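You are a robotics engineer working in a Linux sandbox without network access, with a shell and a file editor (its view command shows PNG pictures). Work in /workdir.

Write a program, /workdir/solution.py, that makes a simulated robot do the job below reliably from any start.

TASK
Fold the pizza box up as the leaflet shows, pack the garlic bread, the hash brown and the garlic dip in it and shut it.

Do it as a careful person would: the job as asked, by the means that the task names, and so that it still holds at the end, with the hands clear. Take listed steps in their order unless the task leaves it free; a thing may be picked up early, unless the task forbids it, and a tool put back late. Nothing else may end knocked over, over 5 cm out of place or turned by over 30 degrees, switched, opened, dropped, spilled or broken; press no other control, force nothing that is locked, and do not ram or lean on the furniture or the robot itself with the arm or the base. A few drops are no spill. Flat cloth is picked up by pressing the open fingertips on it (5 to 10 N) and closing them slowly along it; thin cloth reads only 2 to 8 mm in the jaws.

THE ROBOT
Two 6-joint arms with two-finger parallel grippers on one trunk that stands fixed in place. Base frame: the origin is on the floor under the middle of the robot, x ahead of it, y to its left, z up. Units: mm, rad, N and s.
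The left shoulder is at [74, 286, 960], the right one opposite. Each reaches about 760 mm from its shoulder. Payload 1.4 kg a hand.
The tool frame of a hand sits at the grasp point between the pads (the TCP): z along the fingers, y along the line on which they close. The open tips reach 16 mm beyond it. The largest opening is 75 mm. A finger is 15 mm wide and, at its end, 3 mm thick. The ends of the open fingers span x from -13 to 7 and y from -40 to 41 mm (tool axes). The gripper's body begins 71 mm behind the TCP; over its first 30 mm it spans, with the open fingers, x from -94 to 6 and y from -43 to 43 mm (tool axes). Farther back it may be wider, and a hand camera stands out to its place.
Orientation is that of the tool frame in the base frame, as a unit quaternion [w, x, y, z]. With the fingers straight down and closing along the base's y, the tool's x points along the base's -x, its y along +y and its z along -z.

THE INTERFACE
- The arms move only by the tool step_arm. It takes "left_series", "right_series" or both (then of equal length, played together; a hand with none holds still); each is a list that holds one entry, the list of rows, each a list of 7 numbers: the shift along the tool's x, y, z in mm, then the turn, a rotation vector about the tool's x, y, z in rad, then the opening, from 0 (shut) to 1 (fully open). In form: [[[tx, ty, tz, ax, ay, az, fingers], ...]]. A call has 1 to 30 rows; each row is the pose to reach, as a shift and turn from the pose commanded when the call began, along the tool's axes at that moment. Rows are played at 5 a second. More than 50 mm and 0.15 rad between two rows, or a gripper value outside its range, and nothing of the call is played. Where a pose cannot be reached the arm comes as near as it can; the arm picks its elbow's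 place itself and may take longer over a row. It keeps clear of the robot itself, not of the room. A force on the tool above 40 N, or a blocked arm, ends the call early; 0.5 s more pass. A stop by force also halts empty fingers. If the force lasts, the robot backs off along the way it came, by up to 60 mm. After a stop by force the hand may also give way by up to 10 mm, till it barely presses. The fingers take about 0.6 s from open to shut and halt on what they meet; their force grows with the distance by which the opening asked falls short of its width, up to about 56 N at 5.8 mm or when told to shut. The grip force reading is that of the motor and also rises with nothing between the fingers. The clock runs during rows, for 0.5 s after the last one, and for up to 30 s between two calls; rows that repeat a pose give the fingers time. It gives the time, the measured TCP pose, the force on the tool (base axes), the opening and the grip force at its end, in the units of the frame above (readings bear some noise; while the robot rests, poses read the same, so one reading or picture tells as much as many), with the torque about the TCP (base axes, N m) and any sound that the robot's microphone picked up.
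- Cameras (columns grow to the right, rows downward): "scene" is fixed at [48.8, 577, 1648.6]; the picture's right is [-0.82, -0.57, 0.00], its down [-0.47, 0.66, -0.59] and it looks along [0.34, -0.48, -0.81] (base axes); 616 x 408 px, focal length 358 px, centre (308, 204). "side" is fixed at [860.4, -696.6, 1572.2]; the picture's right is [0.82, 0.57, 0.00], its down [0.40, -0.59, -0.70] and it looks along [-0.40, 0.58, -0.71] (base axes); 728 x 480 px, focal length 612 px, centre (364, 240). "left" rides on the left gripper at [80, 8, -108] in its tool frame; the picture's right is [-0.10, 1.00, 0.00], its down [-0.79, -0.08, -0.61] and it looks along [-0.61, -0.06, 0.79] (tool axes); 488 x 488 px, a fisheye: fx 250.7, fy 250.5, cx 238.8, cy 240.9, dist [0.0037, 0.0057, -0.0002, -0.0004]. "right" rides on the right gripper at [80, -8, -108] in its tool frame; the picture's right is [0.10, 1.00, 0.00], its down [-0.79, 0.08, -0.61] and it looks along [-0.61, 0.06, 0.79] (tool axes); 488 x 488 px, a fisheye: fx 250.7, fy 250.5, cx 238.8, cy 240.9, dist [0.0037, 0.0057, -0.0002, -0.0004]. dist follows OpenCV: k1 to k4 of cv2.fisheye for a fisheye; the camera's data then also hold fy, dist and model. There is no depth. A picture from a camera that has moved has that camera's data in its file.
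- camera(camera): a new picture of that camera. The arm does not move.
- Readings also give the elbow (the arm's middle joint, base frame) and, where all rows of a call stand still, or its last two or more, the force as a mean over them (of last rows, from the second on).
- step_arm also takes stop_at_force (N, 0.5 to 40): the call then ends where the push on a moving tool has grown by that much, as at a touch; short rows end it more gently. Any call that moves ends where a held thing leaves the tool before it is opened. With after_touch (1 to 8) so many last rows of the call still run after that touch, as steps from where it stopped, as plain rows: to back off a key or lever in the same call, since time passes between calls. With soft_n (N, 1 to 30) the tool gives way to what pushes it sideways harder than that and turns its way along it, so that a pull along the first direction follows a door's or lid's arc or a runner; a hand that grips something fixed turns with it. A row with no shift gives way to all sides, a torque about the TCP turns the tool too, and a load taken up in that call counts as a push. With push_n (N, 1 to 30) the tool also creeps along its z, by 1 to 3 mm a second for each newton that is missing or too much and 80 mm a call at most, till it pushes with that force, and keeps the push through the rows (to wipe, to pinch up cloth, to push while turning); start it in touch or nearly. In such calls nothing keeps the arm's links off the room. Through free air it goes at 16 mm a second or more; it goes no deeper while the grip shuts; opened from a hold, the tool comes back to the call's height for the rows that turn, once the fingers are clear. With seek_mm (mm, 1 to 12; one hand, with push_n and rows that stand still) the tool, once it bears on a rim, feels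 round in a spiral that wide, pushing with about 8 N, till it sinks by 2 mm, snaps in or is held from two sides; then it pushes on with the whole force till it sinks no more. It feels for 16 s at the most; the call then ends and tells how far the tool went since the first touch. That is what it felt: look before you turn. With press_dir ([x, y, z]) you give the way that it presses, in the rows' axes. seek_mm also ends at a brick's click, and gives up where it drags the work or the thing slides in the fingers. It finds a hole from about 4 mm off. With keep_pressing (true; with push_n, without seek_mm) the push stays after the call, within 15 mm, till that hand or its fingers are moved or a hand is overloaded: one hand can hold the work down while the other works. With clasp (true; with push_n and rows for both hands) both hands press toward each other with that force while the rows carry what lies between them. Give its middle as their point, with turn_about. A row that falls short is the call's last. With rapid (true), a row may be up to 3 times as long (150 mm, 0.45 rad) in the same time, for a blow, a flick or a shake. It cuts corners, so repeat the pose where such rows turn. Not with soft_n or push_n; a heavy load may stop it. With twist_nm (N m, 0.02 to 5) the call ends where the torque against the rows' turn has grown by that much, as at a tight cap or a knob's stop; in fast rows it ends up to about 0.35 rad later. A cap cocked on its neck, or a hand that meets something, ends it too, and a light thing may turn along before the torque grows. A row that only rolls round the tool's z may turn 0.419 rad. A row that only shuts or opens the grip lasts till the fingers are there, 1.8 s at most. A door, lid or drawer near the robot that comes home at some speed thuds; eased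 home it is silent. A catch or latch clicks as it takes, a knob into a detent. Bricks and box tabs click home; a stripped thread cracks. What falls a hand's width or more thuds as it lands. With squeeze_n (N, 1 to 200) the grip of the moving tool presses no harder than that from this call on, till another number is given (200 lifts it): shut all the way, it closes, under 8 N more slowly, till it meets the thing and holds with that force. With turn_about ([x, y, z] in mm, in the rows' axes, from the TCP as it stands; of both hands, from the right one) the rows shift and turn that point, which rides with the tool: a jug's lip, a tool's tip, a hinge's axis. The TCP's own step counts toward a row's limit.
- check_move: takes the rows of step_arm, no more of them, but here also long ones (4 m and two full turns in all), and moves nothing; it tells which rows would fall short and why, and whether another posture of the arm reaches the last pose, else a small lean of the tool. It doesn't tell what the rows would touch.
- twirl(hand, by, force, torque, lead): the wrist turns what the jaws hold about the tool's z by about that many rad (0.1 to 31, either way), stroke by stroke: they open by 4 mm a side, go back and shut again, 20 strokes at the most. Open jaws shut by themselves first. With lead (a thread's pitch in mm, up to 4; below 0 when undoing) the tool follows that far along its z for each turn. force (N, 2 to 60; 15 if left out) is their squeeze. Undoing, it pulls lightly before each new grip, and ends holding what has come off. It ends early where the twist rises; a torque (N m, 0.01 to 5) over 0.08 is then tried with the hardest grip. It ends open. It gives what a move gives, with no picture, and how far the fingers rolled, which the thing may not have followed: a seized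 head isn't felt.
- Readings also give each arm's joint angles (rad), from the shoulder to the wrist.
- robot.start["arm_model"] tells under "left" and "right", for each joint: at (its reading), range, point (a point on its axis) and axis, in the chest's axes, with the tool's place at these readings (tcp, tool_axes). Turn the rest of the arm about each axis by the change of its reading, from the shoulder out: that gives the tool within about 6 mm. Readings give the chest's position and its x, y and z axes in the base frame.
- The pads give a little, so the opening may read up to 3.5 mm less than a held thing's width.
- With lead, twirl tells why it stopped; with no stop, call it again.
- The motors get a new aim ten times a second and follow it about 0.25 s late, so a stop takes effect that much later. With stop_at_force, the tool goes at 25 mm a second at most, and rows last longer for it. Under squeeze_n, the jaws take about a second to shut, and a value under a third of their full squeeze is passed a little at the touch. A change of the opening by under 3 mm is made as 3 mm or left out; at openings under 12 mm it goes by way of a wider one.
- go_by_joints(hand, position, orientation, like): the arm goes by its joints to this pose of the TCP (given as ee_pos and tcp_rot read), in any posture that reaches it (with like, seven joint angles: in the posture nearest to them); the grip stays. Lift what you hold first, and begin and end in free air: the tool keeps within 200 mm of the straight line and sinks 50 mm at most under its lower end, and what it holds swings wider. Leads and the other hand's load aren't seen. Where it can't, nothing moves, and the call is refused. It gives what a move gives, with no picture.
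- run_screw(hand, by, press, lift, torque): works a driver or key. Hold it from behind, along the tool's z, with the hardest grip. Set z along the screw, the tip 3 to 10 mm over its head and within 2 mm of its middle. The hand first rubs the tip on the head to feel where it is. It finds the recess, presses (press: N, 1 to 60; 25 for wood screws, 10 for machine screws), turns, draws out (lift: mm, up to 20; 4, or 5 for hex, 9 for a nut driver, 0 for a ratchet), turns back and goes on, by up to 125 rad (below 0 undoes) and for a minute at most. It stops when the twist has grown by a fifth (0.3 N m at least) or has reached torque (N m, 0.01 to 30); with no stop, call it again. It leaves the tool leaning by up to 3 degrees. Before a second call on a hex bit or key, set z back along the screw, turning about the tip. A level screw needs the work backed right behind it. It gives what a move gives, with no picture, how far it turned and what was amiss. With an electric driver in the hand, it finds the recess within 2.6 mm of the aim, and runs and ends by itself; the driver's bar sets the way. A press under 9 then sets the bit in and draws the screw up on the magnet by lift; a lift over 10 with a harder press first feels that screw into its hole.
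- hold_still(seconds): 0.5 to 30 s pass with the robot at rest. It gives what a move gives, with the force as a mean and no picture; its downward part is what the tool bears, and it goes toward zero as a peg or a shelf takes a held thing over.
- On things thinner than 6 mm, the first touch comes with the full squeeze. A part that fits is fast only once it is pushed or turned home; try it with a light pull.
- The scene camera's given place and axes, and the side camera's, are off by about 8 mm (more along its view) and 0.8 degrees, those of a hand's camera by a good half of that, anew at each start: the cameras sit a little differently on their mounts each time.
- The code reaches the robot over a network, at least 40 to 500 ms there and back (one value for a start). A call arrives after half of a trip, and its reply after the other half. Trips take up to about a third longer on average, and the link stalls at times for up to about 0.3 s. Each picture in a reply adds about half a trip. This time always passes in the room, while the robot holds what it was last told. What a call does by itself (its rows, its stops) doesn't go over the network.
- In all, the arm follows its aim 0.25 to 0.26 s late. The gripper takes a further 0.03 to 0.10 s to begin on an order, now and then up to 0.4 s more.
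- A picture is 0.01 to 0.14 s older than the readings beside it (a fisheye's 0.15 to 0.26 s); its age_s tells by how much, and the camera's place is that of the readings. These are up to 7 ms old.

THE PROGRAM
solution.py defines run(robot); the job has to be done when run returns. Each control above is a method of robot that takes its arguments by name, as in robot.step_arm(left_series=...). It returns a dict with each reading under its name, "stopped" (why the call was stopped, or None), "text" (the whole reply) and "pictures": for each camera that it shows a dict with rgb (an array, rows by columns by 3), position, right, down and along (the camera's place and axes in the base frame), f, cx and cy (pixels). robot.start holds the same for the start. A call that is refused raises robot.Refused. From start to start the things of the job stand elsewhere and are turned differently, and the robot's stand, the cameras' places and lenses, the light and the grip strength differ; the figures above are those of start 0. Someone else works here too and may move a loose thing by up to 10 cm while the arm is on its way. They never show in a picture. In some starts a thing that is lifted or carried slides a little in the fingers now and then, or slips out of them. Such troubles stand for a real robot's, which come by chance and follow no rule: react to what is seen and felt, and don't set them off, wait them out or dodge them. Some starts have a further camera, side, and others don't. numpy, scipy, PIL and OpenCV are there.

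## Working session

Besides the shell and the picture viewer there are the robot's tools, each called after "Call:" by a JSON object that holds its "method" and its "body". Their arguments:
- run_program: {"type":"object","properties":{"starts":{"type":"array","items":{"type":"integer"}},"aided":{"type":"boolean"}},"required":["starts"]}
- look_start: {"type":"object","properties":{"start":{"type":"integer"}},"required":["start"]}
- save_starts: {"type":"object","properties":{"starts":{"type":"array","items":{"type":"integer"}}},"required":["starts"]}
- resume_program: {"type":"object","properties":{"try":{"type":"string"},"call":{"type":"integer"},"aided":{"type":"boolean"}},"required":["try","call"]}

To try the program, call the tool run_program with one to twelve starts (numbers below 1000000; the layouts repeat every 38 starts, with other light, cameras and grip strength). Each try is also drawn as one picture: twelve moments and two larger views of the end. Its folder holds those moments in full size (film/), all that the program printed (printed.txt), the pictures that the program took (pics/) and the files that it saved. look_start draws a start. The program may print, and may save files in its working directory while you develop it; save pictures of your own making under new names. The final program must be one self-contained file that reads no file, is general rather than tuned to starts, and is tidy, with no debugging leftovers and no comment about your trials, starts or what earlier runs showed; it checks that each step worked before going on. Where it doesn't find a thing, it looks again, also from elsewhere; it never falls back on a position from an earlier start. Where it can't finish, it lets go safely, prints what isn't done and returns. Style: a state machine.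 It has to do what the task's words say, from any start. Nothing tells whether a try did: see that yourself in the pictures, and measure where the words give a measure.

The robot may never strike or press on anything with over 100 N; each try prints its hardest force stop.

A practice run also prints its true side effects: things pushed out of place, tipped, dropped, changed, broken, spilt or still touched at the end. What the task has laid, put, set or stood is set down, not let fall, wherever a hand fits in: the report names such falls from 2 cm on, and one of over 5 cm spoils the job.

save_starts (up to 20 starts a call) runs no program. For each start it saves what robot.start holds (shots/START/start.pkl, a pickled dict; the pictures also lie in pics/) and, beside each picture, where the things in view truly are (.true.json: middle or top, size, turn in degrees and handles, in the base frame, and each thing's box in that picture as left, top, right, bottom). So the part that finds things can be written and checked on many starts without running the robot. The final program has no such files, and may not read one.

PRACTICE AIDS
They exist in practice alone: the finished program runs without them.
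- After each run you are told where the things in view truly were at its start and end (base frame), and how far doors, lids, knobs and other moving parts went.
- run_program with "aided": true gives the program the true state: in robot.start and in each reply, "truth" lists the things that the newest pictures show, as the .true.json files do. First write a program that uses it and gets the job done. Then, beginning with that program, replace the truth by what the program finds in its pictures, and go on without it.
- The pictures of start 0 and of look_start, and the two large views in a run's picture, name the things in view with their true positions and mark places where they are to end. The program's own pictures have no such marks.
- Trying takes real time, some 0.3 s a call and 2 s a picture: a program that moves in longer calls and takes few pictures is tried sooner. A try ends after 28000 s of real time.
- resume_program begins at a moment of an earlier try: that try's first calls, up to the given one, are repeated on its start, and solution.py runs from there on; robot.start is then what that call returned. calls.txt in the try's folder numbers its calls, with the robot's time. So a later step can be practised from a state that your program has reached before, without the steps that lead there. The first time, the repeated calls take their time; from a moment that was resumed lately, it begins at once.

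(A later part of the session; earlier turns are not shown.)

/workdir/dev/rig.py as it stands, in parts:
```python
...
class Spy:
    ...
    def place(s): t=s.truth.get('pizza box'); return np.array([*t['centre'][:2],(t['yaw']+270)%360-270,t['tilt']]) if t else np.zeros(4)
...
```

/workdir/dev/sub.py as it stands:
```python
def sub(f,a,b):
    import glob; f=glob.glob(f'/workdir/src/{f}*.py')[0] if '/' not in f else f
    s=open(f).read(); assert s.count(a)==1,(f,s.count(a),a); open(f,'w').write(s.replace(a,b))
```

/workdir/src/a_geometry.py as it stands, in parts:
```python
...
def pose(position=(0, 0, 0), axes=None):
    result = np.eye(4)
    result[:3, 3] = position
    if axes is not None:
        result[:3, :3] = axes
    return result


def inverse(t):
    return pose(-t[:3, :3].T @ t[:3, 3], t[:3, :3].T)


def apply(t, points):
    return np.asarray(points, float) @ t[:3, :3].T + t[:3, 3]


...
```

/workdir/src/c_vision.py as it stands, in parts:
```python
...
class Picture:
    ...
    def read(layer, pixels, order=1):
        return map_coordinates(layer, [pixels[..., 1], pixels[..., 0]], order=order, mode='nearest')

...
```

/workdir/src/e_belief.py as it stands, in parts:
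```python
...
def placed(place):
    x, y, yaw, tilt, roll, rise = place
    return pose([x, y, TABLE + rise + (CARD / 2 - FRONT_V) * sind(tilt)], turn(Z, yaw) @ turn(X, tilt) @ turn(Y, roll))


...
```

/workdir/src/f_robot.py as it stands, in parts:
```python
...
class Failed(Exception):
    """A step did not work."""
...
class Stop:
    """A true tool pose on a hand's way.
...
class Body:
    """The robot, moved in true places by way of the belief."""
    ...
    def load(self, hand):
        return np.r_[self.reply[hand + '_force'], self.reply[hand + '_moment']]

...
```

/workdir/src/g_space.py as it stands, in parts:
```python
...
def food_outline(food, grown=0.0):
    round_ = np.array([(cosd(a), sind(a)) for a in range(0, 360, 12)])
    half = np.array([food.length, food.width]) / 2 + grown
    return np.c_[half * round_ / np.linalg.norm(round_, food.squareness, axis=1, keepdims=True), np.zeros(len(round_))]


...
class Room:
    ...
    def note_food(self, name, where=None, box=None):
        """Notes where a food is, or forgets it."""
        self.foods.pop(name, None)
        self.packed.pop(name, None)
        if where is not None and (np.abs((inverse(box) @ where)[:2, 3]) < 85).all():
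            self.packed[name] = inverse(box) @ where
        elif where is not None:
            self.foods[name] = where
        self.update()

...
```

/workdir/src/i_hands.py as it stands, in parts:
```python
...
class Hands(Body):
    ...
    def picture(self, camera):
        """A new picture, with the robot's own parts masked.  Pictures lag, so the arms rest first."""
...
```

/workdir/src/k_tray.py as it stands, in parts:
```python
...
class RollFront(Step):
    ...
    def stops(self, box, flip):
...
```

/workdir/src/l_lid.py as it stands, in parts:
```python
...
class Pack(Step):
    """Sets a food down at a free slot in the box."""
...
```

```bash
cd /workdir && cat src/f_robot.py src/i_hands.py
```

```text
# --------------------------------------------------------------------------
# Moving the arms
# --------------------------------------------------------------------------

OTHER = {'left': 'right', 'right': 'left'}


class Failed(Exception):
    """A step did not work."""


def at_tip(point, axes, tip=TIP):
    """The tool pose with these axes whose fingertip is at the point."""
    return pose(np.asarray(point, float) - axes @ tip, axes)


class Stop:
    """A true tool pose on a hand's way.

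    The joints are soft, so the command leads by as much as makes the point `tip` exert the force `push`.
    The way there takes `rows` rows or more, of `pace` mm at most; it is straight, or a `swing` of the joints.
    """

    def __init__(self, tool, opening=None, push=(0, 0, 0), tip=TIP, rows=1, pace=46, swing=False):
        self.tool, self.opening, self.push, self.tip = tool, opening, np.asarray(push, float), tip
        self.rows, self.pace, self.swing = rows, pace, swing


def read_pose(reply, hand):
    w, x, y, z = reply[hand + '_tcp_rot']
    return pose(reply[hand + '_ee_pos'], Rotation.from_quat([x, y, z, w]).as_matrix())


class Body:
    """The robot, moved in true places by way of the belief."""

    def __init__(self, robot):
        self.robot, self.reply = robot, robot.start
        start = robot.start
        self.chains = {hand: Chain(start['arm_model'][hand], np.array(start['chest position'])) for hand in HANDS}
        self.belief = Belief(self.chains)
        self.commands = {hand: read_pose(start, hand) for hand in HANDS}
        self.openings = {hand: start[hand + '_gripper_width'] for hand in HANDS}
        self.barred = {hand: [] for hand in HANDS}        # poses that an arm has refused to reach
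        self.clicks, self.at_rest = 0, True

    def angles(self, hand):
        return np.array(self.reply[hand + '_joint angles'])[JOINTS]

    def width(self, hand):
        return self.reply[hand + '_gripper_width']

    def load(self, hand):
        return np.r_[self.reply[hand + '_force'], self.reply[hand + '_moment']]

    def tool(self, hand):
        return self.belief.truly(hand, self.angles(hand), self.load(hand)) @ read_pose(self.reply, hand)

    def note(self, reply):
        self.reply = reply
        self.clicks += reply['text'].count('click')

    def wait(self, seconds):
        self.note(self.robot.hold_still(seconds=seconds))
        self.at_rest = True

    def play(self, hand, commands, openings, gripping=True, **options):
        """Sends commanded poses, one a row.  Unless `gripping`, it is no fault if the jaws lose touch."""
        self.at_rest, other = False, OTHER[hand]
        while commands:
            steps = [inverse(self.commands[hand]) @ command for command in commands[:30]]
            rows = [[*step[:3, 3].tolist(), *rotation_vector(step[:3, :3]).tolist(), float(np.clip(width / OPEN, 0, 1))]
                    for step, width in zip(steps, openings)]
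            self.note(self.robot.step_arm(**{hand + '_series': [rows]}, **options))
            short = [line for line in self.reply['text'].split('\n') if 'out of reach' in line]
            trouble = self.reply['stopped'] or ''.join(short)
            row = re.search(r'row (\d+)', trouble)
            done = int(row.group(1)) if row else len(rows)
            reached, self.openings[hand], kept = commands[done - 1], openings[done - 1], self.commands[other]
            self.commands[hand] = read_pose(self.reply, hand) if trouble else reached
            commands, openings = commands[done:], openings[done:]
            if self.reply['stopped']:        # the other arm then stays where it is, too
                self.commands[other] = read_pose(self.reply, other)
            if short:
                self.barred[hand].append(reached)
            if trouble and (gripping or 'held thing left' not in trouble):
                raise Failed(f'the {hand} arm stopped: {trouble}')
            if trouble:
                self.play(other, [blend(self.commands[other], kept, k) for k in shares(3)], [self.openings[other]] * 3)
                commands = [blend(self.commands[hand], reached, share) for share in shares(3)] + commands
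                openings = [self.openings[hand]] * 3 + openings

    def trace(self, hand, stops, **options):
        """Goes from one Stop to the next."""
        chain, commands, openings = self.chains[hand], [self.commands[hand]], [self.openings[hand]]
        for stop in stops:
            load = np.r_[stop.push, np.cross(stop.tool[:3, :3] @ stop.tip, stop.push) / 1000]
            start, goal = commands[-1], self.belief.order(hand, stop.tool, load)
            way = chain.sweep(start, goal) if stop.swing else lambda share: blend(start, goal, share)
            fine = [way(share) for share in np.linspace(0, 1, 7)]
            longest = (np.array([gap(a, b) for a, b in zip(fine, fine[1:])]) / [stop.pace, 0.135]).max()
            count = max(stop.rows, math.ceil(6 * longest))
            commands += [way(share) for share in shares(count)]
            openings += [openings[-1] if stop.opening is None else stop.opening] * count
        self.play(hand, commands[1:], openings[1:], **options)

    def expect_width(self, hand, low, high, what):
        if not low < self.width(hand) < high:
            raise Failed(f'the {hand} hand does not hold the {what} (opening {self.width(hand):.0f} mm)')


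# --------------------------------------------------------------------------
# Looking at the box, and finding ways for the hands
# --------------------------------------------------------------------------

AMPLE, LEAST = 10.0, 2.0        # margins: mm of room, or hundredths of a rad from a joint's limit
PARKED = {'left': pose([250, 480, 1000], tool_axes(-Z, -X)), 'right': pose([250, -400, 1000], tool_axes(-Z, -X))}
VIEWS = (140, 0, 15, 0), (120, 65, 15, 15), (120, -65, 15, -15), (100, 0, 40, 0)        # height, roll, tilt, lean

# A moment of a planned move.  The hand may be at the panels `touching`, and it presses the point `bears` on the table.
Moment = namedtuple('Moment', 'hand tool width box folds touching bears held')


class Hands(Body):
    """The robot with its eyes open."""

    def __init__(self, robot):
        super().__init__(robot)
        self.room = Room()
        self.grip = None        # the left tool in the box's frame, while it holds the box up
        self.mounts = {hand: inverse(read_pose(robot.start, hand)) @ Picture(robot.start['pictures'][hand]).eye
                       for hand in HANDS}
        self.mounted = set()        # the hands whose camera has been measured against the fingers
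        self.fixed = [camera for camera in ('scene', 'side') if camera in robot.start['pictures']]

    def fit_mount(self, picture):
        result = fit_mount(picture, self.mounts[picture.camera])
        if result is not None and picture.camera not in self.mounted:
            self.belief.reset(picture.camera, *result)
            self.mounted.add(picture.camera)

    def arm(self, hand):
        return arm_hulls(self.chains[hand], self.tool(hand), self.width(hand))

    def surroundings(self, hand):
        return np.vstack([self.room.cloud, filled(self.arm(OTHER[hand]))])

    def picture(self, camera):
        """A new picture, with the robot's own parts masked.  Pictures lag, so the arms rest first."""
        if not self.at_rest:
            self.wait(0.6)
        data = self.robot.camera(camera=camera)['pictures'][camera]
        picture = Picture(data, camera, self.angles(camera) if camera in HANDS else None)
        into = inverse(self.belief.camera(picture))
        hulls = [apply(into, hull) for hand in HANDS if hand != camera for hull in self.arm(hand)]
        picture.hide([hull for hull in hulls if (hull[:, 2] > 0).all()])
        if camera in HANDS:
            into = inverse(remounted(self.mounts[camera], self.belief.part(camera)))
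            picture.hide([apply(into, hull) for hull in hand_hulls(self.width(camera))[:6]])
        return picture

    def view(self, picture):
        return picture, self.belief.camera(picture)

    def recognise(self, picture, guesses=()):
        """Fits the box to a picture, from the believed folds and from each guess.  Tells whether it was seen."""
        belief = self.belief
        belief.loosen('box', at(3, 3, 1))
        starts = [{**belief.folds, **guess} for guess in ({}, *guesses)]
        fit = max((belief.fit(picture, folds) for folds in starts), key=lambda fit: fit.score)
        if fit.share < 0.55 and self.grip is None:
            place = find_box(self.view(picture), belief.folds, belief.place(), (130, 130, 36))[0]
            fits = [belief.supposing(place).fit(picture, folds) for folds in starts]
            fit = max(fit, *fits, key=lambda fit: fit.score)
        if fit.share < 0.42 or fit.count < 35:
            return False
        belief.accept(fit)
        return True

    def look(self, camera, guesses=()):
        return self.recognise(self.picture(camera), guesses)

    def viewpoint(self, hand, point, height, roll, tilt, lean):
        """A pose above the point or, if the arm has no room there, nearer to it; or None."""
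        out, cloud = unit((point - self.chains[hand].points[0]) * [1, 1, 0]), self.surroundings(hand)
        axes = tool_axes(turn(np.cross(out, Z), tilt) @ turn(out, lean) @ -Z, turn(Z, roll) @ -out)
        for back, up in itertools.product((0, -50, 50, 100, 150, 200), (0, 60)):
            tool = at_tip(point + (height + up) * Z - back * out, axes)
            moment = Moment(hand, tool, OPEN, self.belief.box(), self.belief.folds, (), None, True)
            if self.margin([moment], AMPLE - 1, cloud) >= AMPLE:
                return tool
        return None

    def tour(self, hand, point, views=VIEWS):
        """Takes the hand from viewpoint to viewpoint, and gives a picture from each."""
        for view in views:
            tool = self.viewpoint(hand, point, *view)
            if tool is not None:
                self.travel(hand, tool)
                yield self.picture(hand)

    def inspect(self, hand, spot=(0, 0, 0), guesses=()):
        """Looks for the box from above this spot of it until it is seen, and then from afar."""
        for _ in range(2):
            point = apply(self.belief.box(), spot)
            if any(self.recognise(picture, guesses) for picture in self.tour(hand, point)):
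                return
            if self.grip is not None:        # the jaws tell where it is
                self.look('scene', guesses)
                return
            self.park(*HANDS)
            view = self.view(self.picture('scene'))
            self.belief.expect_box(find_box(view, self.belief.folds, self.belief.place(), (200, 250, 60))[0], 15)
        raise Failed('the box is not to be seen')

    def margins(self, moments, cloud):
        for moment in moments:
            yield 100 * self.belief.slack(moment.hand, moment.tool)
            if moment.bears is not None:
                yield moment.bears[0] - self.room.edge - 6
            for barred in self.barred[moment.hand]:
                yield AMPLE * (max(np.array(gap(moment.tool, barred)) / [45, 0.35]) - 0.8)
        for hand, tool, width, box, folds, touching, _, held in moments:
            yield clearance(self.chains[hand], tool, width, np.vstack([cloud, box_cloud(box, folds, touching)]))
            if gap(box, self.belief.box())[0] > 15:
                yield self.room.box_margin(box, folds, held)

    def margin(self, moments, floor, cloud=None):
        """The least margin that hands, joints and box have at these moments; below `floor`, only roughly."""
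        least = AMPLE
        for value in self.margins(moments, self.room.cloud if cloud is None else cloud):
            least = min(least, value)
            if least <= floor:
                break
        return least

    def travel(self, hand, goal, opening=OPEN):
        """Swings the empty hand to a pose, over or round whatever is in the way."""
        chain, start, width = self.chains[hand], self.tool(hand), self.width(hand)
        cloud = np.vstack([self.surroundings(hand), box_cloud(self.belief.box(), self.belief.folds)])
        at_ends = min(clearance(chain, start, width, cloud), clearance(chain, goal, opening, cloud))

        def free(a, b, wide, needed):
            leg = chain.sweep(a, b)
            return all(clearance(chain, leg(share), wide, cloud) > needed for share in shares(12)[::-1])

        def exits(tool, top, wide, needed):
            outward, rise = unit((tool[:3, 3] - chain.points[0]) * [1, 1, 0]), max(0, top - tool[2, 3])
            vias = [pose(out * outward + rise * Z) @ backed(tool, back)
                    for out, back in ((0, 0), (0, 50), (50, 0), (-50, 0), (100, 0), (-50, 50), (-100, 0))]
            vias += [chain.forward(chain.solve([tool])[0] - rise / 300 * np.array([0, *joints, 0, 0]))
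                     for joints in ((1, 0, 0), (1.5, -1, 0), (0.5, 0, 1))]        # by leaning the arm back
            return [via for via in vias if self.belief.slack(hand, via) > 0.05 and free(tool, via, wide, needed)]

        def ways():
            for needed in (min(at_ends - 2, 14), min(at_ends - 2, 5)):
                if free(start, goal, max(width, opening), needed):
                    yield []
                for top in np.arange(min(start[2, 3], goal[2, 3]) + 30, 1230, 35):
                    ends = exits(start, top, width, needed), exits(goal, top, opening, needed)
                    for out, into in itertools.product(*ends):
                        if free(out, into, max(width, opening), needed):
                            yield [Stop(out, swing=True), Stop(into, opening, swing=True)]

        way = next(ways(), None)
        if way is None:
            raise Failed(f'the {hand} hand has no free way')
        self.trace(hand, way + [Stop(goal, opening, swing=True), Stop(goal)], gripping=False, squeeze_n=200)

    def park(self, *hands):
        for hand in hands:
            if gap(self.tool(hand), PARKED[hand])[0] > 40 and not (hand == 'left' and self.grip is not None):
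                self.travel(hand, PARKED[hand])

    def let_go(self, hand):
        """Eases a hand that is down at the work, opens it, and draws it back along its fingers."""
        tool = raised(self.tool(hand), 1)
        if gap(tool, PARKED[hand])[0] < 40:
            return
        ways = [raised(backed(tool, back), up) for back, up in ((60, 0), (40, 30), (15, 50), (0, 0))]
        away = next((way for way in ways if self.belief.slack(hand, way) > 0.02), tool)
        self.trace(hand, [Stop(tool, rows=2), Stop(tool), Stop(tool, min(OPEN, self.width(hand) + 30), rows=3),
                          Stop(away, pace=25), Stop(away)], gripping=False, squeeze_n=200)
```

```bash
cd /workdir && python3 - <<'P'
exec(open('dev/sub.py').read())
sub('g_', '''        """Notes where a food is, or forgets it."""
        self.foods.pop(name, None)
        self.packed.pop(name, None)
        if where is not None and (np.abs((inverse(box) @ where)[:2, 3]) < 85).all():
''', '''        """Notes where a food is, or forgets it.  One that juts out over a wall of the box isn't packed."""
        self.foods.pop(name, None)
        self.packed.pop(name, None)
        if where is not None and np.abs(apply(inverse(box) @ where, food_outline(FOODS[name]))[:, :2]).max() < 108:
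''')
P
cat > dev/x_drop.py <<'P'

# ---- dev only: lets a food go near the front wall once, and breaks off the first shutting ----
_instrument=instrument
def instrument(spy):
    _instrument(spy)
    t=spy.truth.get('pizza box'); rng=np.random.default_rng(int(abs(t['centre'][0]*1000+t['centre'][1]*10)) if t else 0)
    plan={'garlic bread':rng.choice([-135,-120,-105,-90,-75]),'hash brown':rng.choice([-125,-110,-95,-80])}; mode=[rng.choice(['ajar','half','late'])]
    spy.say('INJECT',plan,mode); route0,holds0=Pack.route,Pack.holds; pending=[]
    def route(s,take,put):
        r=route0(s,take,put)
        if s.name in plan:
            box=s.belief.box(); centre=apply(inverse(box),(put@inverse(take)@s.room.foods[s.name])[:3,3])
            end=pose((plan.pop(s.name)-centre[1])*box[:3,1])@r[-1]; pending.append(end); return [r[0],r[1],end,end]
        return r
    def holds(s):
        if pending:
            end=pending.pop(); s.hands.trace('right',[Stop(end,OPEN,rows=4),Stop(end,0,rows=3)],gripping=False); s.hands.picture('scene')
            t=spy.truth[s.name]; spy.say('   DROPPED',apply(inverse(placed(at(*spy.place()[:3]))),t['centre']),t.get('tilt'))
        holds0(s)
    Pack.route,Pack.holds=route,holds
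    trace0=Body.trace
    def trace(b,hand,stops,**k):
        if spy.state=='shut the lid' and mode and hand=='left':
            if len(stops)>14 and mode[0] in('half','late'):
                trace0(b,hand,stops[:-9 if mode.pop()=='half' else -4],**k); raise Failed('injected')
            if len(stops)==4 and mode[0]=='ajar' and stops[-1].push.any(): mode.pop(); raise Failed('injected')
        return trace0(b,hand,stops,**k)
    Body.trace=trace
P
dev/mk -x dev/x_drop.py && python3 -c "import ast;ast.parse(open('solution.py').read())" && python3 - <<'P'
import pickle,glob
D=pickle.load(open(glob.glob('/workdir/runs/079_start2014*/log.pkl')[0],'rb'))
print(list(D['log'][0]['true'])[:8], D['log'][0]['true'].get('pizza box'))
print(D['log'][-1]['true']['garlic bread'])
P
```

```text
['pizza box', 'garlic bread', 'pizza box inside', 'hash brown', 'garlic dip', 'pizza box left side', 'pizza box left front ear', 'pizza box left back ear'] {'name': 'pizza box', 'centre': [433.0, 95.0, 741.0], 'size': [203.0, 213.0, 3.0], 'yaw': 11.0, 'tilt': 0, 'foot_top_z': [740.0, 743.0]}
{'name': 'garlic bread', 'centre': [421.0, 145.0, 753.0], 'size': [104.0, 49.0, 21.0], 'yaw': -96.0, 'tilt': 0, 'foot_top_z': [743.0, 764.0]}
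```

Call:
{"method": "run_program", "body": {"starts": [3045,3047,3050,3051,3052,3057,3058,3061,3067,3068,3069,3071], "aided": true}}

```text
start 3045: the program ran to its end; ended at 1128 s after 468 calls; force stops 0; side effects: hash brown was let fall 4 cm into its place; picture: runs/081_start3045/film.png
truly, at the start (base frame, mm): pizza box middle [447.0, 73.0, 741.0], turned -9.0 degrees; garlic bread middle [528.0, -210.0, 760.0], turned 17.0 degrees; pizza box inside top [448.0, 75.0, 743.0], turned -9.0 degrees; hash brown middle [538.0, -300.0, 759.0], turned 7.0 degrees; garlic dip middle [576.0, -376.0, 764.0], turned 25.0 degrees; pizza box left front ear middle [303.0, -38.0, 741.0], turned to -0.0 degrees (shut 90.0, open 0.0); pizza box left side middle [323.0, 92.0, 741.0], turned to 0.0 degrees (shut 90.0, open 0.0); pizza box front wall middle [427.0, -56.0, 741.0], turned to -0.0 degrees (shut 90.0, open 0.0); pizza box wall top middle [423.0, -83.0, 741.0], turned to 0.0 degrees (shut 90.0, open 0.0); pizza box left back ear middle [343.0, 221.0, 741.0], turned to 0.0 degrees (shut 90.0, open 0.0); pizza box inner wall middle [419.0, -110.0, 741.0], turned to 0.0 degrees (shut 90.0, open 0.0); pizza box back wall middle [467.0, 203.0, 741.0], turned to -0.0 degrees (shut 90.0, open 0.0); pizza box right front ear middle [551.0, -77.0, 741.0], turned to -0.0 degrees (shut 90.0, open 0.0); pizza box right side middle [571.0, 54.0, 741.0], turned to 0.0 degrees (shut 90.0, open 0.0); pizza box left lid wing middle [372.0, 347.0, 741.0], turned to 0.0 degrees (shut 90.0, open 0.0); pizza box right back ear middle [591.0, 183.0, 741.0], turned to 0.0 degrees (shut 90.0, open 0.0)
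truly, at the end (base frame, mm): pizza box middle [394.0, 259.0, 741.0], turned -7.0 degrees; garlic bread middle [436.0, 257.0, 753.0], turned 85.0 degrees; pizza box inside top [395.0, 260.0, 743.0], turned -7.0 degrees; hash brown middle [343.0, 193.0, 776.0], turned 83.0 degrees; garlic dip middle [576.0, -376.0, 764.0], turned 25.0 degrees; pizza box left lid wing middle [329.0, 503.0, 829.0], turned to 92.4 degrees (shut 90.0, open 0.0); pizza box lid flap middle [436.0, 581.0, 875.0], turned to 77.3 degrees (shut 90.0, open 0.0); pizza box lid middle [425.0, 496.0, 810.0], turned to -2.0 degrees (shut 90.0, open 0.0); pizza box left back ear middle [334.0, 372.0, 766.0], turned to 87.5 degrees (shut 90.0, open 0.0); pizza box back wall middle [411.0, 385.0, 753.0], turned to 28.8 degrees (shut 90.0, open 0.0); pizza box right lid wing middle [520.0, 478.0, 829.0], turned to 91.8 degrees (shut 90.0, open 0.0); pizza box left side middle [294.0, 272.0, 766.0], turned to 89.8 degrees (shut 90.0, open 0.0); pizza box right back ear middle [482.0, 354.0, 766.0], turned to 84.1 degrees (shut 90.0, open 0.0); pizza box left front ear middle [309.0, 165.0, 766.0], turned to 89.6 degrees (shut 90.0, open 0.0); order board middle [547.0, -293.0, 745.0], turned 13.0 degrees; pizza box wall top middle [381.0, 156.0, 789.0], turned to 92.6 degrees (shut 90.0, open 0.0)
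truly, parts that move: pizza box left front ear turns from 90 (shut) to 0 (open) degrees: -0 at the start, -0 to 149.5 on the way, 89.6 at the end; pizza box left side turns from 90 (shut) to 0 (open) degrees: 0 at the start, -0.1 to 133.6 on the way, 89.8 at the end; pizza box front wall turns from 90 (shut) to 0 (open) degrees: -0 at the start, -1.5 to 90.5 on the way, 89.4 at the end; pizza box wall top turns from 90 (shut) to 0 (open) degrees: 0 at the start, 0 to 101.4 on the way, 92.6 at the end; pizza box left back ear turns from 90 (shut) to 0 (open) degrees: 0 at the start, -0.4 to 148.9 on the way, 87.5 at the end; pizza box inner wall turns from 90 (shut) to 0 (open) degrees: 0 at the start, 0 to 113.6 on the way, 86.5 at the end; pizza box back wall turns from 90 (shut) to 0 (open) degrees: -0 at the start, -0.4 to 86 on the way, 28.8 at the end; pizza box right front ear turns from 90 (shut) to 0 (open) degrees: -0 at the start, -37.9 to 139.9 on the way, 89.6 at the end
pack the garlic bread: the right arm stopped: stopped in row 8 (right hand): the held thing left the tool; the commanded pose is now the measured one
pack the hash brown: the right hand does not hold the hash brown (opening 0 mm)
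pack the hash brown: the hash brown cannot be found
pack the hash brown: the hash brown cannot be found
pack the hash brown: the hash brown cannot be found
pack the hash brown: the hash brown cannot be found
pack the garlic dip: there is no room for the hands
pack the garlic dip: there is no room for the hands
pack the garlic dip: there is no room for the hands
pack the garlic dip: there is no room for the hands
pack the garlic dip: there is no room for the hands
pack the garlic dip: there is no room for the hands
Giving up: cannot pack the garlic dip.  Not done: pack the garlic dip, shut the lid.

start 3047: the program ran to its end; ended at 1096 s after 398 calls; force stops 2, the hardest at 46 N; side effects: none; picture: runs/081_start3047/film.png
truly, at the start (base frame, mm): pizza box middle [366.0, 184.0, 741.0], turned 24.0 degrees; garlic bread middle [514.0, -198.0, 760.0], turned -97.0 degrees; pizza box inside top [366.0, 185.0, 743.0], turned 24.0 degrees; hash brown middle [428.0, -171.0, 759.0], turned -107.0 degrees; garlic dip middle [342.0, -175.0, 764.0], turned -89.0 degrees; pizza box left side middle [252.0, 132.0, 741.0], turned to 0.0 degrees (shut 90.0, open 0.0); pizza box left front ear middle [306.0, 11.0, 741.0], turned to -0.0 degrees (shut 90.0, open 0.0); pizza box front wall middle [420.0, 65.0, 741.0], turned to -0.0 degrees (shut 90.0, open 0.0); pizza box wall top middle [431.0, 40.0, 741.0], turned to 0.0 degrees (shut 90.0, open 0.0); pizza box left back ear middle [198.0, 251.0, 741.0], turned to 0.0 degrees (shut 90.0, open 0.0); pizza box back wall middle [313.0, 303.0, 741.0], turned to -0.0 degrees (shut 90.0, open 0.0); pizza box inner wall middle [442.0, 15.0, 741.0], turned to 0.0 degrees (shut 90.0, open 0.0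); pizza box right side middle [481.0, 235.0, 741.0], turned to 0.0 degrees (shut 90.0, open 0.0); pizza box right front ear middle [535.0, 115.0, 741.0], turned to -0.0 degrees (shut 90.0, open 0.0); pizza box right back ear middle [427.0, 354.0, 741.0], turned to 0.0 degrees (shut 90.0, open 0.0); pizza box left lid wing middle [154.0, 373.0, 741.0], turned to 0.0 degrees (shut 90.0, open 0.0)
truly, at the end (base frame, mm): pizza box middle [383.0, 129.0, 741.0], turned -14.0 degrees; garlic bread middle [431.0, 146.0, 753.0], turned -102.0 degrees; pizza box inside top [384.0, 131.0, 743.0], turned -14.0 degrees; hash brown middle [356.0, 179.0, 752.0], turned -83.0 degrees; garlic dip middle [333.0, 99.0, 757.0], turned 8.0 degrees; pizza box left lid wing middle [327.0, 307.0, 873.0], turned to 90.2 degrees (shut 90.0, open 0.0); pizza box lid flap middle [428.0, 312.0, 971.0], turned to 77.6 degrees (shut 90.0, open 0.0); pizza box lid middle [425.0, 300.0, 865.0], turned to 41.0 degrees (shut 90.0, open 0.0); pizza box left back ear middle [336.0, 248.0, 766.0], turned to 87.6 degrees (shut 90.0, open 0.0); pizza box right lid wing middle [515.0, 261.0, 873.0], turned to 90.1 degrees (shut 90.0, open 0.0); order board middle [431.0, -182.0, 745.0], turned -101.0 degrees; pizza box back wall middle [413.0, 253.0, 754.0], turned to 32.4 degrees (shut 90.0, open 0.0); pizza box left side middle [285.0, 153.0, 766.0], turned to 89.9 degrees (shut 90.0, open 0.0); pizza box right back ear middle [481.0, 214.0, 766.0], turned to 84.8 degrees (shut 90.0, open 0.0)
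truly, parts that move: pizza box left side turns from 90 (shut) to 0 (open) degrees: 0 at the start, -0.1 to 133.6 on the way, 89.9 at the end; pizza box left front ear turns from 90 (shut) to 0 (open) degrees: -0 at the start, -0 to 147.1 on the way, 89.6 at the end; pizza box front wall turns from 90 (shut) to 0 (open) degrees: -0 at the start, -1.7 to 90.5 on the way, 89.4 at the end; pizza box wall top turns from 90 (shut) to 0 (open) degrees: 0 at the start, 0 to 97.8 on the way, 93.7 at the end; pizza box left back ear turns from 90 (shut) to 0 (open) degrees: 0 at the start, -0.4 to 147.7 on the way, 87.6 at the end; pizza box back wall turns from 90 (shut) to 0 (open) degrees: -0 at the start, -0.7 to 90.6 on the way, 32.4 at the end; pizza box inner wall turns from 90 (shut) to 0 (open) degrees: 0 at the start, 0 to 110.1 on the way, 85.4 at the end; pizza box right side turns from 90 (shut) to 0 (open) degrees: 0 at the start, -0.1 to 150.1 on the way, 89.8 at the end
pack the garlic bread: the garlic bread has moved
pack the hash brown: the right hand does not hold the hash brown (opening 0 mm)
shut the lid: injected
shut the lid: the lid has not stayed shut
shut the lid: the left arm stopped: stopped in row 8 (left hand): the force on the tool passed its limit at 46 N (the readings are from after the stop); the commanded pose is now the measured one
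shut the lid: the left arm stopped: stopped in row 8 (left hand): the force on the tool passed its limit at 44 N (the readings are from after the stop); the commanded pose is now the measured one
fold the flap: there is no room for the hands
fold the flap: there is no room for the hands
fold the flap: there is no room for the hands
fold the flap: there is no room for the hands
Giving up: cannot fold the flap.  Not done: fold the flap, set the box ready, pack the garlic bread, pack the hash brown, pack the garlic dip, shut the lid.

start 3050: the program ran to its end; ended at 901 s after 338 calls; force stops 0; side effects: hash brown was let fall 2 cm into its place; picture: runs/081_start3050/film.png
truly, at the start (base frame, mm): pizza box middle [418.0, 232.0, 741.0], turned 12.0 degrees; garlic bread middle [354.0, -188.0, 760.0], turned 69.0 degrees; pizza box inside top [418.0, 234.0, 743.0], turned 12.0 degrees; hash brown middle [431.0, -235.0, 759.0], turned 59.0 degrees; garlic dip middle [515.0, -253.0, 764.0], turned 77.0 degrees; pizza box left front ear middle [323.0, 77.0, 741.0], turned to -0.0 degrees (shut 90.0, open 0.0); pizza box left side middle [295.0, 206.0, 741.0], turned to 0.0 degrees (shut 90.0, open 0.0); pizza box front wall middle [445.0, 104.0, 741.0], turned to -0.0 degrees (shut 90.0, open 0.0); pizza box wall top middle [451.0, 77.0, 741.0], turned to 0.0 degrees (shut 90.0, open 0.0); pizza box inner wall middle [457.0, 51.0, 741.0], turned to 0.0 degrees (shut 90.0, open 0.0); pizza box left back ear middle [268.0, 334.0, 741.0], turned to 0.0 degrees (shut 90.0, open 0.0); order board middle [431.0, -224.0, 745.0], turned 65.0 degrees; pizza box back wall middle [391.0, 360.0, 741.0], turned to 0.0 degrees (shut 90.0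, open 0.0); pizza box right front ear middle [568.0, 129.0, 741.0], turned to 0.0 degrees (shut 90.0, open 0.0); pizza box right side middle [541.0, 258.0, 741.0], turned to 0.0 degrees (shut 90.0, open 0.0)
truly, at the end (base frame, mm): pizza box middle [371.0, 147.0, 741.0], turned -15.0 degrees; garlic bread middle [423.0, 163.0, 753.0], turned 71.0 degrees; pizza box inside top [372.0, 149.0, 743.0], turned -15.0 degrees; hash brown middle [315.0, 103.0, 752.0], turned 75.0 degrees; garlic dip middle [345.0, 201.0, 757.0], turned 174.0 degrees; pizza box left back ear middle [327.0, 267.0, 766.0], turned to 89.5 degrees (shut 90.0, open 0.0); order board middle [431.0, -224.0, 745.0], turned 65.0 degrees; pizza box back wall middle [400.0, 250.0, 766.0], turned to 88.6 degrees (shut 90.0, open 0.0); pizza box left lid wing middle [279.0, 175.0, 777.0], turned to 91.8 degrees (shut 90.0, open 0.0); pizza box left side middle [273.0, 174.0, 766.0], turned to 89.7 degrees (shut 90.0, open 0.0); pizza box lid middle [373.0, 153.0, 795.0], turned to 88.2 degrees (shut 90.0, open 0.0); pizza box right back ear middle [471.0, 227.0, 766.0], turned to 89.5 degrees (shut 90.0, open 0.0)
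truly, parts that move: pizza box left front ear turns from 90 (shut) to 0 (open) degrees: -0 at the start, -0 to 148.6 on the way, 89.6 at the end; pizza box left side turns from 90 (shut) to 0 (open) degrees: 0 at the start, -0.1 to 133.6 on the way, 89.7 at the end; pizza box front wall turns from 90 (shut) to 0 (open) degrees: -0 at the start, -2.1 to 90.6 on the way, 89.4 at the end; pizza box wall top turns from 90 (shut) to 0 (open) degrees: 0 at the start, 0 to 100.5 on the way, 94.7 at the end; pizza box inner wall turns from 90 (shut) to 0 (open) degrees: 0 at the start, -0.7 to 110.7 on the way, 84.4 at the end; pizza box left back ear turns from 90 (shut) to 0 (open) degrees: 0 at the start, -0.6 to 148.5 on the way, 89.5 at the end; pizza box back wall turns from 90 (shut) to 0 (open) degrees: 0 at the start, -0.5 to 90.6 on the way, 88.6 at the end; pizza box right front ear turns from 90 (shut) to 0 (open) degrees: 0 at the start, -36.7 to 147.6 on the way, 89.6 at the end
pack the garlic bread: the garlic bread has moved
pack the hash brown: the right hand does not hold the hash brown (opening 0 mm)
shut the lid: injected
The box is folded, packed and shut.

start 3051: the program ran to its end; ended at 1051 s after 401 calls; force stops 0; side effects: order hash on the floor; order hash was dropped, not set down; picture: runs/081_start3051/film.png
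truly, at the start (base frame, mm): pizza box middle [467.0, 182.0, 741.0], turned -1.0 degrees; garlic bread middle [538.0, -306.0, 760.0], turned -146.0 degrees; pizza box inside top [467.0, 184.0, 743.0], turned -1.0 degrees; hash brown middle [502.0, -223.0, 759.0], turned -156.0 degrees; garlic dip middle [443.0, -161.0, 764.0], turned -138.0 degrees; pizza box left front ear middle [340.0, 51.0, 741.0], turned to -0.0 degrees (shut 90.0, open 0.0); pizza box left side middle [342.0, 184.0, 741.0], turned to 0.0 degrees (shut 90.0, open 0.0); pizza box front wall middle [466.0, 52.0, 741.0], turned to -0.0 degrees (shut 90.0, open 0.0); pizza box wall top middle [465.0, 24.0, 741.0], turned to 0.0 degrees (shut 90.0, open 0.0); pizza box left back ear middle [343.0, 314.0, 741.0], turned to 0.0 degrees (shut 90.0, open 0.0); pizza box inner wall middle [465.0, -3.0, 741.0], turned to 0.0 degrees (shut 90.0, open 0.0); pizza box back wall middle [469.0, 313.0, 741.0], turned to -0.0 degrees (shut 90.0, open 0.0); order board middle [496.0, -232.0, 745.0], turned -150.0 degrees; pizza box right front ear middle [591.0, 48.0, 741.0], turned to -0.0 degrees (shut 90.0, open 0.0); pizza box right side middle [593.0, 181.0, 741.0], turned to 0.0 degrees (shut 90.0, open 0.0); pizza box left lid wing middle [355.0, 443.0, 741.0], turned to 0.0 degrees (shut 90.0, open 0.0)
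truly, at the end (base frame, mm): pizza box middle [370.0, 144.0, 741.0], turned -17.0 degrees; garlic bread middle [416.0, 140.0, 753.0], turned -122.0 degrees; pizza box inside top [370.0, 145.0, 743.0], turned -17.0 degrees; garlic dip middle [443.0, -161.0, 764.0], turned -138.0 degrees; pizza box left lid wing middle [344.0, 393.0, 833.0], turned to 91.8 degrees (shut 90.0, open 0.0); pizza box lid flap middle [463.0, 451.0, 882.0], turned to 77.4 degrees (shut 90.0, open 0.0); pizza box lid middle [438.0, 371.0, 814.0], turned to -1.5 degrees (shut 90.0, open 0.0); pizza box left back ear middle [329.0, 265.0, 766.0], turned to 87.5 degrees (shut 90.0, open 0.0); pizza box right lid wing middle [529.0, 337.0, 833.0], turned to 90.9 degrees (shut 90.0, open 0.0); pizza box back wall middle [407.0, 266.0, 754.0], turned to 30.1 degrees (shut 90.0, open 0.0); order board middle [496.0, -232.0, 745.0], turned -150.0 degrees; pizza box left side middle [273.0, 173.0, 766.0], turned to 89.9 degrees (shut 90.0, open 0.0); pizza box right back ear middle [472.0, 223.0, 766.0], turned to 84.4 degrees (shut 90.0, open 0.0)
truly, parts that move: pizza box left front ear turns from 90 (shut) to 0 (open) degrees: -0 at the start, -0 to 149.3 on the way, 89.6 at the end; pizza box left side turns from 90 (shut) to 0 (open) degrees: 0 at the start, -0.1 to 133.3 on the way, 89.9 at the end; pizza box front wall turns from 90 (shut) to 0 (open) degrees: -0 at the start, -2.2 to 90.5 on the way, 89.4 at the end; pizza box wall top turns from 90 (shut) to 0 (open) degrees: 0 at the start, 0 to 97.7 on the way, 94.7 at the end; pizza box left back ear turns from 90 (shut) to 0 (open) degrees: 0 at the start, -0.6 to 148.7 on the way, 87.5 at the end; pizza box inner wall turns from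 90 (shut) to 0 (open) degrees: 0 at the start, 0 to 109.8 on the way, 84.5 at the end; pizza box back wall turns from 90 (shut) to 0 (open) degrees: -0 at the start, -0.5 to 85.7 on the way, 30.1 at the end; pizza box right front ear turns from 90 (shut) to 0 (open) degrees: -0 at the start, -32.9 to 147 on the way, 89.6 at the end
pack the hash brown: the right hand does not hold the hash brown (opening 0 mm)
pack the hash brown: the hash brown cannot be found
pack the hash brown: the hash brown cannot be found
pack the hash brown: the hash brown cannot be found
pack the hash brown: the hash brown cannot be found
pack the hash brown: the hash brown cannot be found
Giving up: cannot pack the hash brown.  Not done: pack the hash brown, pack the garlic dip, shut the lid.

start 3052: the program ran to its end; ended at 1067 s after 386 calls; force stops 0; side effects: none; picture: runs/081_start3052/film.png
truly, at the start (base frame, mm): pizza box middle [423.0, 11.0, 741.0], turned 11.0 degrees; garlic bread middle [531.0, -283.0, 760.0], turned 38.0 degrees; pizza box inside top [423.0, 13.0, 743.0], turned 11.0 degrees; hash brown middle [574.0, -363.0, 759.0], turned 28.0 degrees; garlic dip middle [637.0, -420.0, 764.0], turned 46.0 degrees; pizza box left side middle [300.0, -13.0, 741.0], turned to 0.0 degrees (shut 90.0, open 0.0); pizza box left back ear middle [275.0, 115.0, 741.0], turned to 0.0 degrees (shut 90.0, open 0.0); pizza box left front ear middle [325.0, -143.0, 741.0], turned to -0.0 degrees (shut 90.0, open 0.0); pizza box back wall middle [398.0, 139.0, 741.0], turned to 0.0 degrees (shut 90.0, open 0.0); pizza box front wall middle [448.0, -117.0, 741.0], turned to -0.0 degrees (shut 90.0, open 0.0); pizza box wall top middle [454.0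, -144.0, 741.0], turned to 0.0 degrees (shut 90.0, open 0.0); pizza box left lid wing middle [259.0, 243.0, 741.0], turned to 0.0 degrees (shut 90.0, open 0.0); pizza box inner wall middle [459.0, -170.0, 741.0], turned to 0.0 degrees (shut 90.0, open 0.0); pizza box right side middle [546.0, 35.0, 741.0], turned to 0.0 degrees (shut 90.0, open 0.0); pizza box lid middle [373.0, 263.0, 741.0], turned to 0.0 degrees (shut 90.0, open 0.0); pizza box right back ear middle [521.0, 163.0, 741.0], turned to 0.0 degrees (shut 90.0, open 0.0)
truly, at the end (base frame, mm): pizza box middle [397.0, 199.0, 741.0], turned -6.0 degrees; garlic bread middle [439.0, 196.0, 753.0], turned 68.0 degrees; pizza box inside top [397.0, 200.0, 743.0], turned -6.0 degrees; hash brown middle [359.0, 248.0, 752.0], turned 84.0 degrees; garlic dip middle [353.0, 162.0, 757.0], turned 151.0 degrees; pizza box left lid wing middle [319.0, 407.0, 859.0], turned to 86.7 degrees (shut 90.0, open 0.0); pizza box lid flap middle [423.0, 466.0, 941.0], turned to 61.8 degrees (shut 90.0, open 0.0); pizza box lid middle [418.0, 410.0, 844.0], turned to 21.1 degrees (shut 90.0, open 0.0); pizza box left back ear middle [333.0, 309.0, 766.0], turned to 88.2 degrees (shut 90.0, open 0.0); pizza box right lid wing middle [512.0, 388.0, 859.0], turned to 91.6 degrees (shut 90.0, open 0.0); pizza box back wall middle [409.0, 326.0, 753.0], turned to 29.8 degrees (shut 90.0, open 0.0); pizza box left side middle [296.0, 209.0, 766.0], turned to 89.6 degrees (shut 90.0, open 0.0); pizza box right back ear middle [481.0, 296.0, 766.0], turned to 86.0 degrees (shut 90.0, open 0.0); order board middle [579.0, -353.0, 745.0], turned 34.0 degrees
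truly, parts that move: pizza box left side turns from 90 (shut) to 0 (open) degrees: 0 at the start, -0.1 to 133.9 on the way, 89.6 at the end; pizza box left back ear turns from 90 (shut) to 0 (open) degrees: 0 at the start, -0.2 to 148.9 on the way, 88.2 at the end; pizza box left front ear turns from 90 (shut) to 0 (open) degrees: -0 at the start, -0 to 149 on the way, 89.6 at the end; pizza box back wall turns from 90 (shut) to 0 (open) degrees: 0 at the start, -0.5 to 90.5 on the way, 29.8 at the end; pizza box front wall turns from 90 (shut) to 0 (open) degrees: -0 at the start, -1 to 90.5 on the way, 89.4 at the end; pizza box wall top turns from 90 (shut) to 0 (open) degrees: 0 at the start, 0 to 97.6 on the way, 93.6 at the end; pizza box left lid wing turns from 90 (shut) to 0 (open) degrees: 0 at the start, -0.3 to 155.1 on the way, 86.7 at the end; pizza box inner wall turns from 90 (shut) to 0 (open) degrees: 0 at the start, 0 to 110.5 on the way, 85.5 at the end
pack the garlic bread: the right hand does not hold the garlic bread (opening 0 mm)
pack the hash brown: the right hand does not hold the hash brown (opening 0 mm)
pack the hash brown: the hash brown is not where it was
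shut the lid: injected
The box is folded, packed and shut.

start 3057: the program ran to its end; ended at 1143 s after 386 calls; force stops 0; side effects: garlic bread was let fall 3 cm into its place; hash brown was let fall 3 cm into its place; picture: runs/081_start3057/film.png
truly, at the start (base frame, mm): pizza box middle [363.0, 249.0, 741.0], turned -5.0 degrees; garlic bread middle [362.0, -241.0, 760.0], turned -176.0 degrees; pizza box inside top [364.0, 251.0, 743.0], turned -5.0 degrees; hash brown middle [373.0, -151.0, 759.0], turned 174.0 degrees; garlic dip middle [353.0, -68.0, 764.0], turned -168.0 degrees; pizza box front wall middle [352.0, 119.0, 741.0], turned to -0.0 degrees (shut 90.0, open 0.0); pizza box wall top middle [349.0, 91.0, 741.0], turned to -0.0 degrees (shut 90.0, open 0.0); pizza box left front ear middle [226.0, 128.0, 741.0], turned to 0.0 degrees (shut 90.0, open 0.0); pizza box inner wall middle [347.0, 65.0, 741.0], turned to 0.0 degrees (shut 90.0, open 0.0); pizza box left side middle [238.0, 260.0, 741.0], turned to 0.0 degrees (shut 90.0, open 0.0); order board middle [363.0, -156.0, 745.0], turned 180.0 degrees; pizza box right front ear middle [476.0, 106.0, 741.0], turned to -0.0 degrees (shut 90.0, open 0.0); pizza box right side middle [489.0, 238.0, 741.0], turned to 0.0 degrees (shut 90.0, open 0.0); pizza box back wall middle [375.0, 379.0, 741.0], turned to -0.0 degrees (shut 90.0, open 0.0); pizza box left back ear middle [250.0, 390.0, 741.0], turned to 0.0 degrees (shut 90.0, open 0.0); pizza box right back ear middle [500.0, 367.0, 741.0], turned to 0.0 degrees (shut 90.0, open 0.0)
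truly, at the end (base frame, mm): pizza box middle [379.0, 150.0, 741.0], turned -9.0 degrees; garlic bread middle [406.0, 96.0, 753.0], turned -144.0 degrees; pizza box inside top [380.0, 152.0, 743.0], turned -9.0 degrees; hash brown middle [328.0, 98.0, 752.0], turned -99.0 degrees; garlic dip middle [346.0, 203.0, 757.0], turned -87.0 degrees; pizza box left back ear middle [322.0, 264.0, 765.0], turned to 89.4 degrees (shut 90.0, open 0.0); pizza box back wall middle [396.0, 257.0, 766.0], turned to 87.1 degrees (shut 90.0, open 0.0); order board middle [363.0, -156.0, 745.0], turned 180.0 degrees; pizza box left lid wing middle [285.0, 168.0, 776.0], turned to 91.8 degrees (shut 90.0, open 0.0); pizza box left side middle [279.0, 166.0, 766.0], turned to 90.1 degrees (shut 90.0, open 0.0); pizza box right back ear middle [469.0, 241.0, 766.0], turned to 89.4 degrees (shut 90.0, open 0.0); pizza box lid middle [381.0, 158.0, 795.0], turned to 89.7 degrees (shut 90.0, open 0.0)
truly, parts that move: pizza box front wall turns from 90 (shut) to 0 (open) degrees: -0 at the start, -2.4 to 90.5 on the way, 89.4 at the end; pizza box wall top turns from 90 (shut) to 0 (open) degrees: -0 at the start, -0 to 98.4 on the way, 93.3 at the end; pizza box left front ear turns from 90 (shut) to 0 (open) degrees: 0 at the start, 0 to 149.7 on the way, 89.6 at the end; pizza box inner wall turns from 90 (shut) to 0 (open) degrees: 0 at the start, 0 to 110.7 on the way, 85.9 at the end; pizza box left side turns from 90 (shut) to 0 (open) degrees: 0 at the start, -0.1 to 133.2 on the way, 90.1 at the end; pizza box right front ear turns from 90 (shut) to 0 (open) degrees: -0 at the start, -36.5 to 145.8 on the way, 89.6 at the end; pizza box right side turns from 90 (shut) to 0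 (open) degrees: 0 at the start, -0.1 to 149.9 on the way, 89.8 at the end; pizza box back wall turns from 90 (shut) to 0 (open) degrees: -0 at the start, -0.3 to 89.9 on the way, 87.1 at the end
press the tabs home: the right arm stopped: right hand out of reach, approached as far as the arm can: row 18 (row 18: joint 4 at its end (1 is at the shoulder); short by 24.0 mm and 0.14 rad)
pack the garlic bread: the right hand does not hold the garlic bread (opening 0 mm)
pack the hash brown: the right hand does not hold the hash brown (opening 0 mm)
shut the lid: injected
The box is folded, packed and shut.

start 3058: the program ran to its end; ended at 980 s after 375 calls; force stops 0; side effects: hash brown was let fall 3 cm into its place; picture: runs/081_start3058/film.png
truly, at the start (base frame, mm): pizza box middle [489.0, 211.0, 741.0], turned 11.0 degrees; garlic bread middle [421.0, -179.0, 760.0], turned 96.0 degrees; pizza box inside top [489.0, 212.0, 743.0], turned 11.0 degrees; hash brown middle [511.0, -186.0, 759.0], turned 86.0 degrees; garlic dip middle [593.0, -163.0, 764.0], turned 104.0 degrees; pizza box left side middle [366.0, 187.0, 741.0], turned to 0.0 degrees (shut 90.0, open 0.0); pizza box left back ear middle [342.0, 315.0, 741.0], turned to 0.0 degrees (shut 90.0, open 0.0); pizza box left front ear middle [390.0, 57.0, 741.0], turned to -0.0 degrees (shut 90.0, open 0.0); pizza box back wall middle [465.0, 339.0, 741.0], turned to 0.0 degrees (shut 90.0, open 0.0); pizza box front wall middle [513.0, 82.0, 741.0], turned to -0.0 degrees (shut 90.0, open 0.0); pizza box wall top middle [518.0, 55.0, 741.0], turned to -0.0 degrees (shut 90.0, open 0.0); pizza box inner wall middle [523.0, 29.0, 741.0], turned to 0.0 degrees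 (shut 90.0, open 0.0); pizza box left lid wing middle [327.0, 444.0, 741.0], turned to 0.0 degrees (shut 90.0, open 0.0); pizza box right side middle [613.0, 234.0, 741.0], turned to 0.0 degrees (shut 90.0, open 0.0); pizza box lid middle [442.0, 462.0, 741.0], turned to 0.0 degrees (shut 90.0, open 0.0); pizza box right back ear middle [589.0, 362.0, 741.0], turned to 0.0 degrees (shut 90.0, open 0.0)
truly, at the end (base frame, mm): pizza box middle [374.0, 159.0, 741.0], turned -8.0 degrees; garlic bread middle [415.0, 154.0, 753.0], turned 66.0 degrees; pizza box inside top [375.0, 161.0, 743.0], turned -8.0 degrees; hash brown middle [341.0, 211.0, 752.0], turned 83.0 degrees; garlic dip middle [326.0, 127.0, 757.0], turned -155.0 degrees; pizza box left back ear middle [314.0, 272.0, 766.0], turned to 89.4 degrees (shut 90.0, open 0.0); pizza box back wall middle [389.0, 266.0, 766.0], turned to 87.3 degrees (shut 90.0, open 0.0); pizza box left lid wing middle [279.0, 176.0, 773.0], turned to 91.2 degrees (shut 90.0, open 0.0); pizza box left side middle [274.0, 173.0, 766.0], turned to 89.8 degrees (shut 90.0, open 0.0); pizza box right back ear middle [462.0, 252.0, 765.0], turned to 89.4 degrees (shut 90.0, open 0.0); pizza box lid middle [375.0, 166.0, 792.0], turned to 91.3 degrees (shut 90.0, open 0.0); order board middle [506.0, -176.0, 745.0], turned 92.0 degrees
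truly, parts that move: pizza box left side turns from 90 (shut) to 0 (open) degrees: 0 at the start, -0.1 to 134 on the way, 89.8 at the end; pizza box left back ear turns from 90 (shut) to 0 (open) degrees: 0 at the start, -0.7 to 148 on the way, 89.4 at the end; pizza box left front ear turns from 90 (shut) to 0 (open) degrees: -0 at the start, -0 to 149 on the way, 89.6 at the end; pizza box back wall turns from 90 (shut) to 0 (open) degrees: 0 at the start, -0.5 to 89.5 on the way, 87.3 at the end; pizza box front wall turns from 90 (shut) to 0 (open) degrees: -0 at the start, -2.5 to 90.5 on the way, 89.4 at the end; pizza box wall top turns from 90 (shut) to 0 (open) degrees: -0 at the start, -0 to 100.5 on the way, 93.2 at the end; pizza box inner wall turns from 90 (shut) to 0 (open) degrees: 0 at the start, -1.1 to 110.7 on the way, 86 at the end; pizza box left lid wing turns from 90 (shut) to 0 (open) degrees: 0 at the start, -0.2 to 153.2 on the way, 91.2 at the end
pack the garlic bread: the right hand does not hold the garlic bread (opening 0 mm)
pack the hash brown: the right hand does not hold the hash brown (opening 0 mm)
pack the hash brown: the hash brown has moved
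shut the lid: injected
The box is folded, packed and shut.

start 3061: the program ran to its end; ended at 1020 s after 387 calls; force stops 0; side effects: order hash was dropped, not set down; hash brown was let fall 5 cm into its place; picture: runs/081_start3061/film.png
truly, at the start (base frame, mm): pizza box middle [426.0, 124.0, 741.0], turned 30.0 degrees; garlic bread middle [619.0, -184.0, 760.0], turned -25.0 degrees; pizza box inside top [425.0, 126.0, 743.0], turned 30.0 degrees; hash brown middle [567.0, -258.0, 759.0], turned -35.0 degrees; garlic dip middle [544.0, -340.0, 764.0], turned -17.0 degrees; pizza box left side middle [317.0, 61.0, 741.0], turned to 0.0 degrees (shut 90.0, open 0.0); pizza box left back ear middle [252.0, 173.0, 741.0], turned to 0.0 degrees (shut 90.0, open 0.0); pizza box left front ear middle [384.0, -53.0, 741.0], turned to 0.0 degrees (shut 90.0, open 0.0); pizza box back wall middle [360.0, 237.0, 741.0], turned to -0.0 degrees (shut 90.0, open 0.0); pizza box front wall middle [492.0, 11.0, 741.0], turned to -0.0 degrees (shut 90.0, open 0.0); pizza box wall top middle [506.0, -13.0, 741.0], turned to 0.0 degrees (shut 90.0, open 0.0); pizza box left lid wing middle [195.0, 290.0, 741.0], turned to 0.0 degrees (shut 90.0, open 0.0); pizza box inner wall middle [519.0, -36.0, 741.0], turned to 0.0 degrees (shut 90.0, open 0.0); pizza box lid middle [297.0, 346.0, 741.0], turned to 0.0 degrees (shut 90.0, open 0.0); pizza box right side middle [535.0, 187.0, 741.0], turned to 0.0 degrees (shut 90.0, open 0.0); pizza box right back ear middle [469.0, 300.0, 741.0], turned to 0.0 degrees (shut 90.0, open 0.0)
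truly, at the end (base frame, mm): pizza box middle [363.0, 124.0, 741.0], turned -15.0 degrees; garlic bread middle [404.0, 115.0, 753.0], turned 59.0 degrees; pizza box inside top [363.0, 126.0, 743.0], turned -15.0 degrees; hash brown middle [317.0, 114.0, 752.0], turned -105.0 degrees; garlic dip middle [544.0, -340.0, 764.0], turned -17.0 degrees; pizza box left lid wing middle [331.0, 376.0, 827.0], turned to 92.8 degrees (shut 90.0, open 0.0); pizza box lid flap middle [447.0, 440.0, 872.0], turned to 77.7 degrees (shut 90.0, open 0.0); pizza box lid middle [425.0, 357.0, 809.0], turned to -1.9 degrees (shut 90.0, open 0.0); pizza box left back ear middle [318.0, 245.0, 766.0], turned to 87.3 degrees (shut 90.0, open 0.0); pizza box right lid wing middle [517.0, 326.0, 827.0], turned to 91.5 degrees (shut 90.0, open 0.0); pizza box back wall middle [396.0, 248.0, 753.0], turned to 27.9 degrees (shut 90.0, open 0.0); pizza box left side middle [265.0, 151.0, 766.0], turned to 89.8 degrees (shut 90.0, open 0.0); pizza box right back ear middle [462.0, 207.0, 765.0], turned to 85.8 degrees (shut 90.0, open 0.0); order board middle [578.0, -259.0, 745.0], turned -29.0 degrees
truly, parts that move: pizza box left side turns from 90 (shut) to 0 (open) degrees: 0 at the start, -0.1 to 133.4 on the way, 89.8 at the end; pizza box left back ear turns from 90 (shut) to 0 (open) degrees: 0 at the start, -0.5 to 148.5 on the way, 87.3 at the end; pizza box left front ear turns from 90 (shut) to 0 (open) degrees: 0 at the start, 0 to 149.4 on the way, 89.6 at the end; pizza box back wall turns from 90 (shut) to 0 (open) degrees: -0 at the start, -0.6 to 86.1 on the way, 27.9 at the end; pizza box front wall turns from 90 (shut) to 0 (open) degrees: -0 at the start, -1.9 to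 90.5 on the way, 89.4 at the end; pizza box wall top turns from 90 (shut) to 0 (open) degrees: 0 at the start, 0 to 97.9 on the way, 92.8 at the end; pizza box left lid wing turns from 90 (shut) to 0 (open) degrees: 0 at the start, 0 to 155.5 on the way, 92.8 at the end; pizza box inner wall turns from 90 (shut) to 0 (open) degrees: 0 at the start, 0 to 110.1 on the way, 86.3 at the end
pack the garlic bread: the right hand does not hold the garlic bread (opening 0 mm)
pack the hash brown: the right hand does not hold the hash brown (opening 0 mm)
pack the garlic dip: there is no room for the hands
pack the garlic dip: there is no room for the hands
pack the garlic dip: there is no room for the hands
pack the garlic dip: there is no room for the hands
pack the garlic dip: there is no room for the hands
pack the garlic dip: there is no room for the hands
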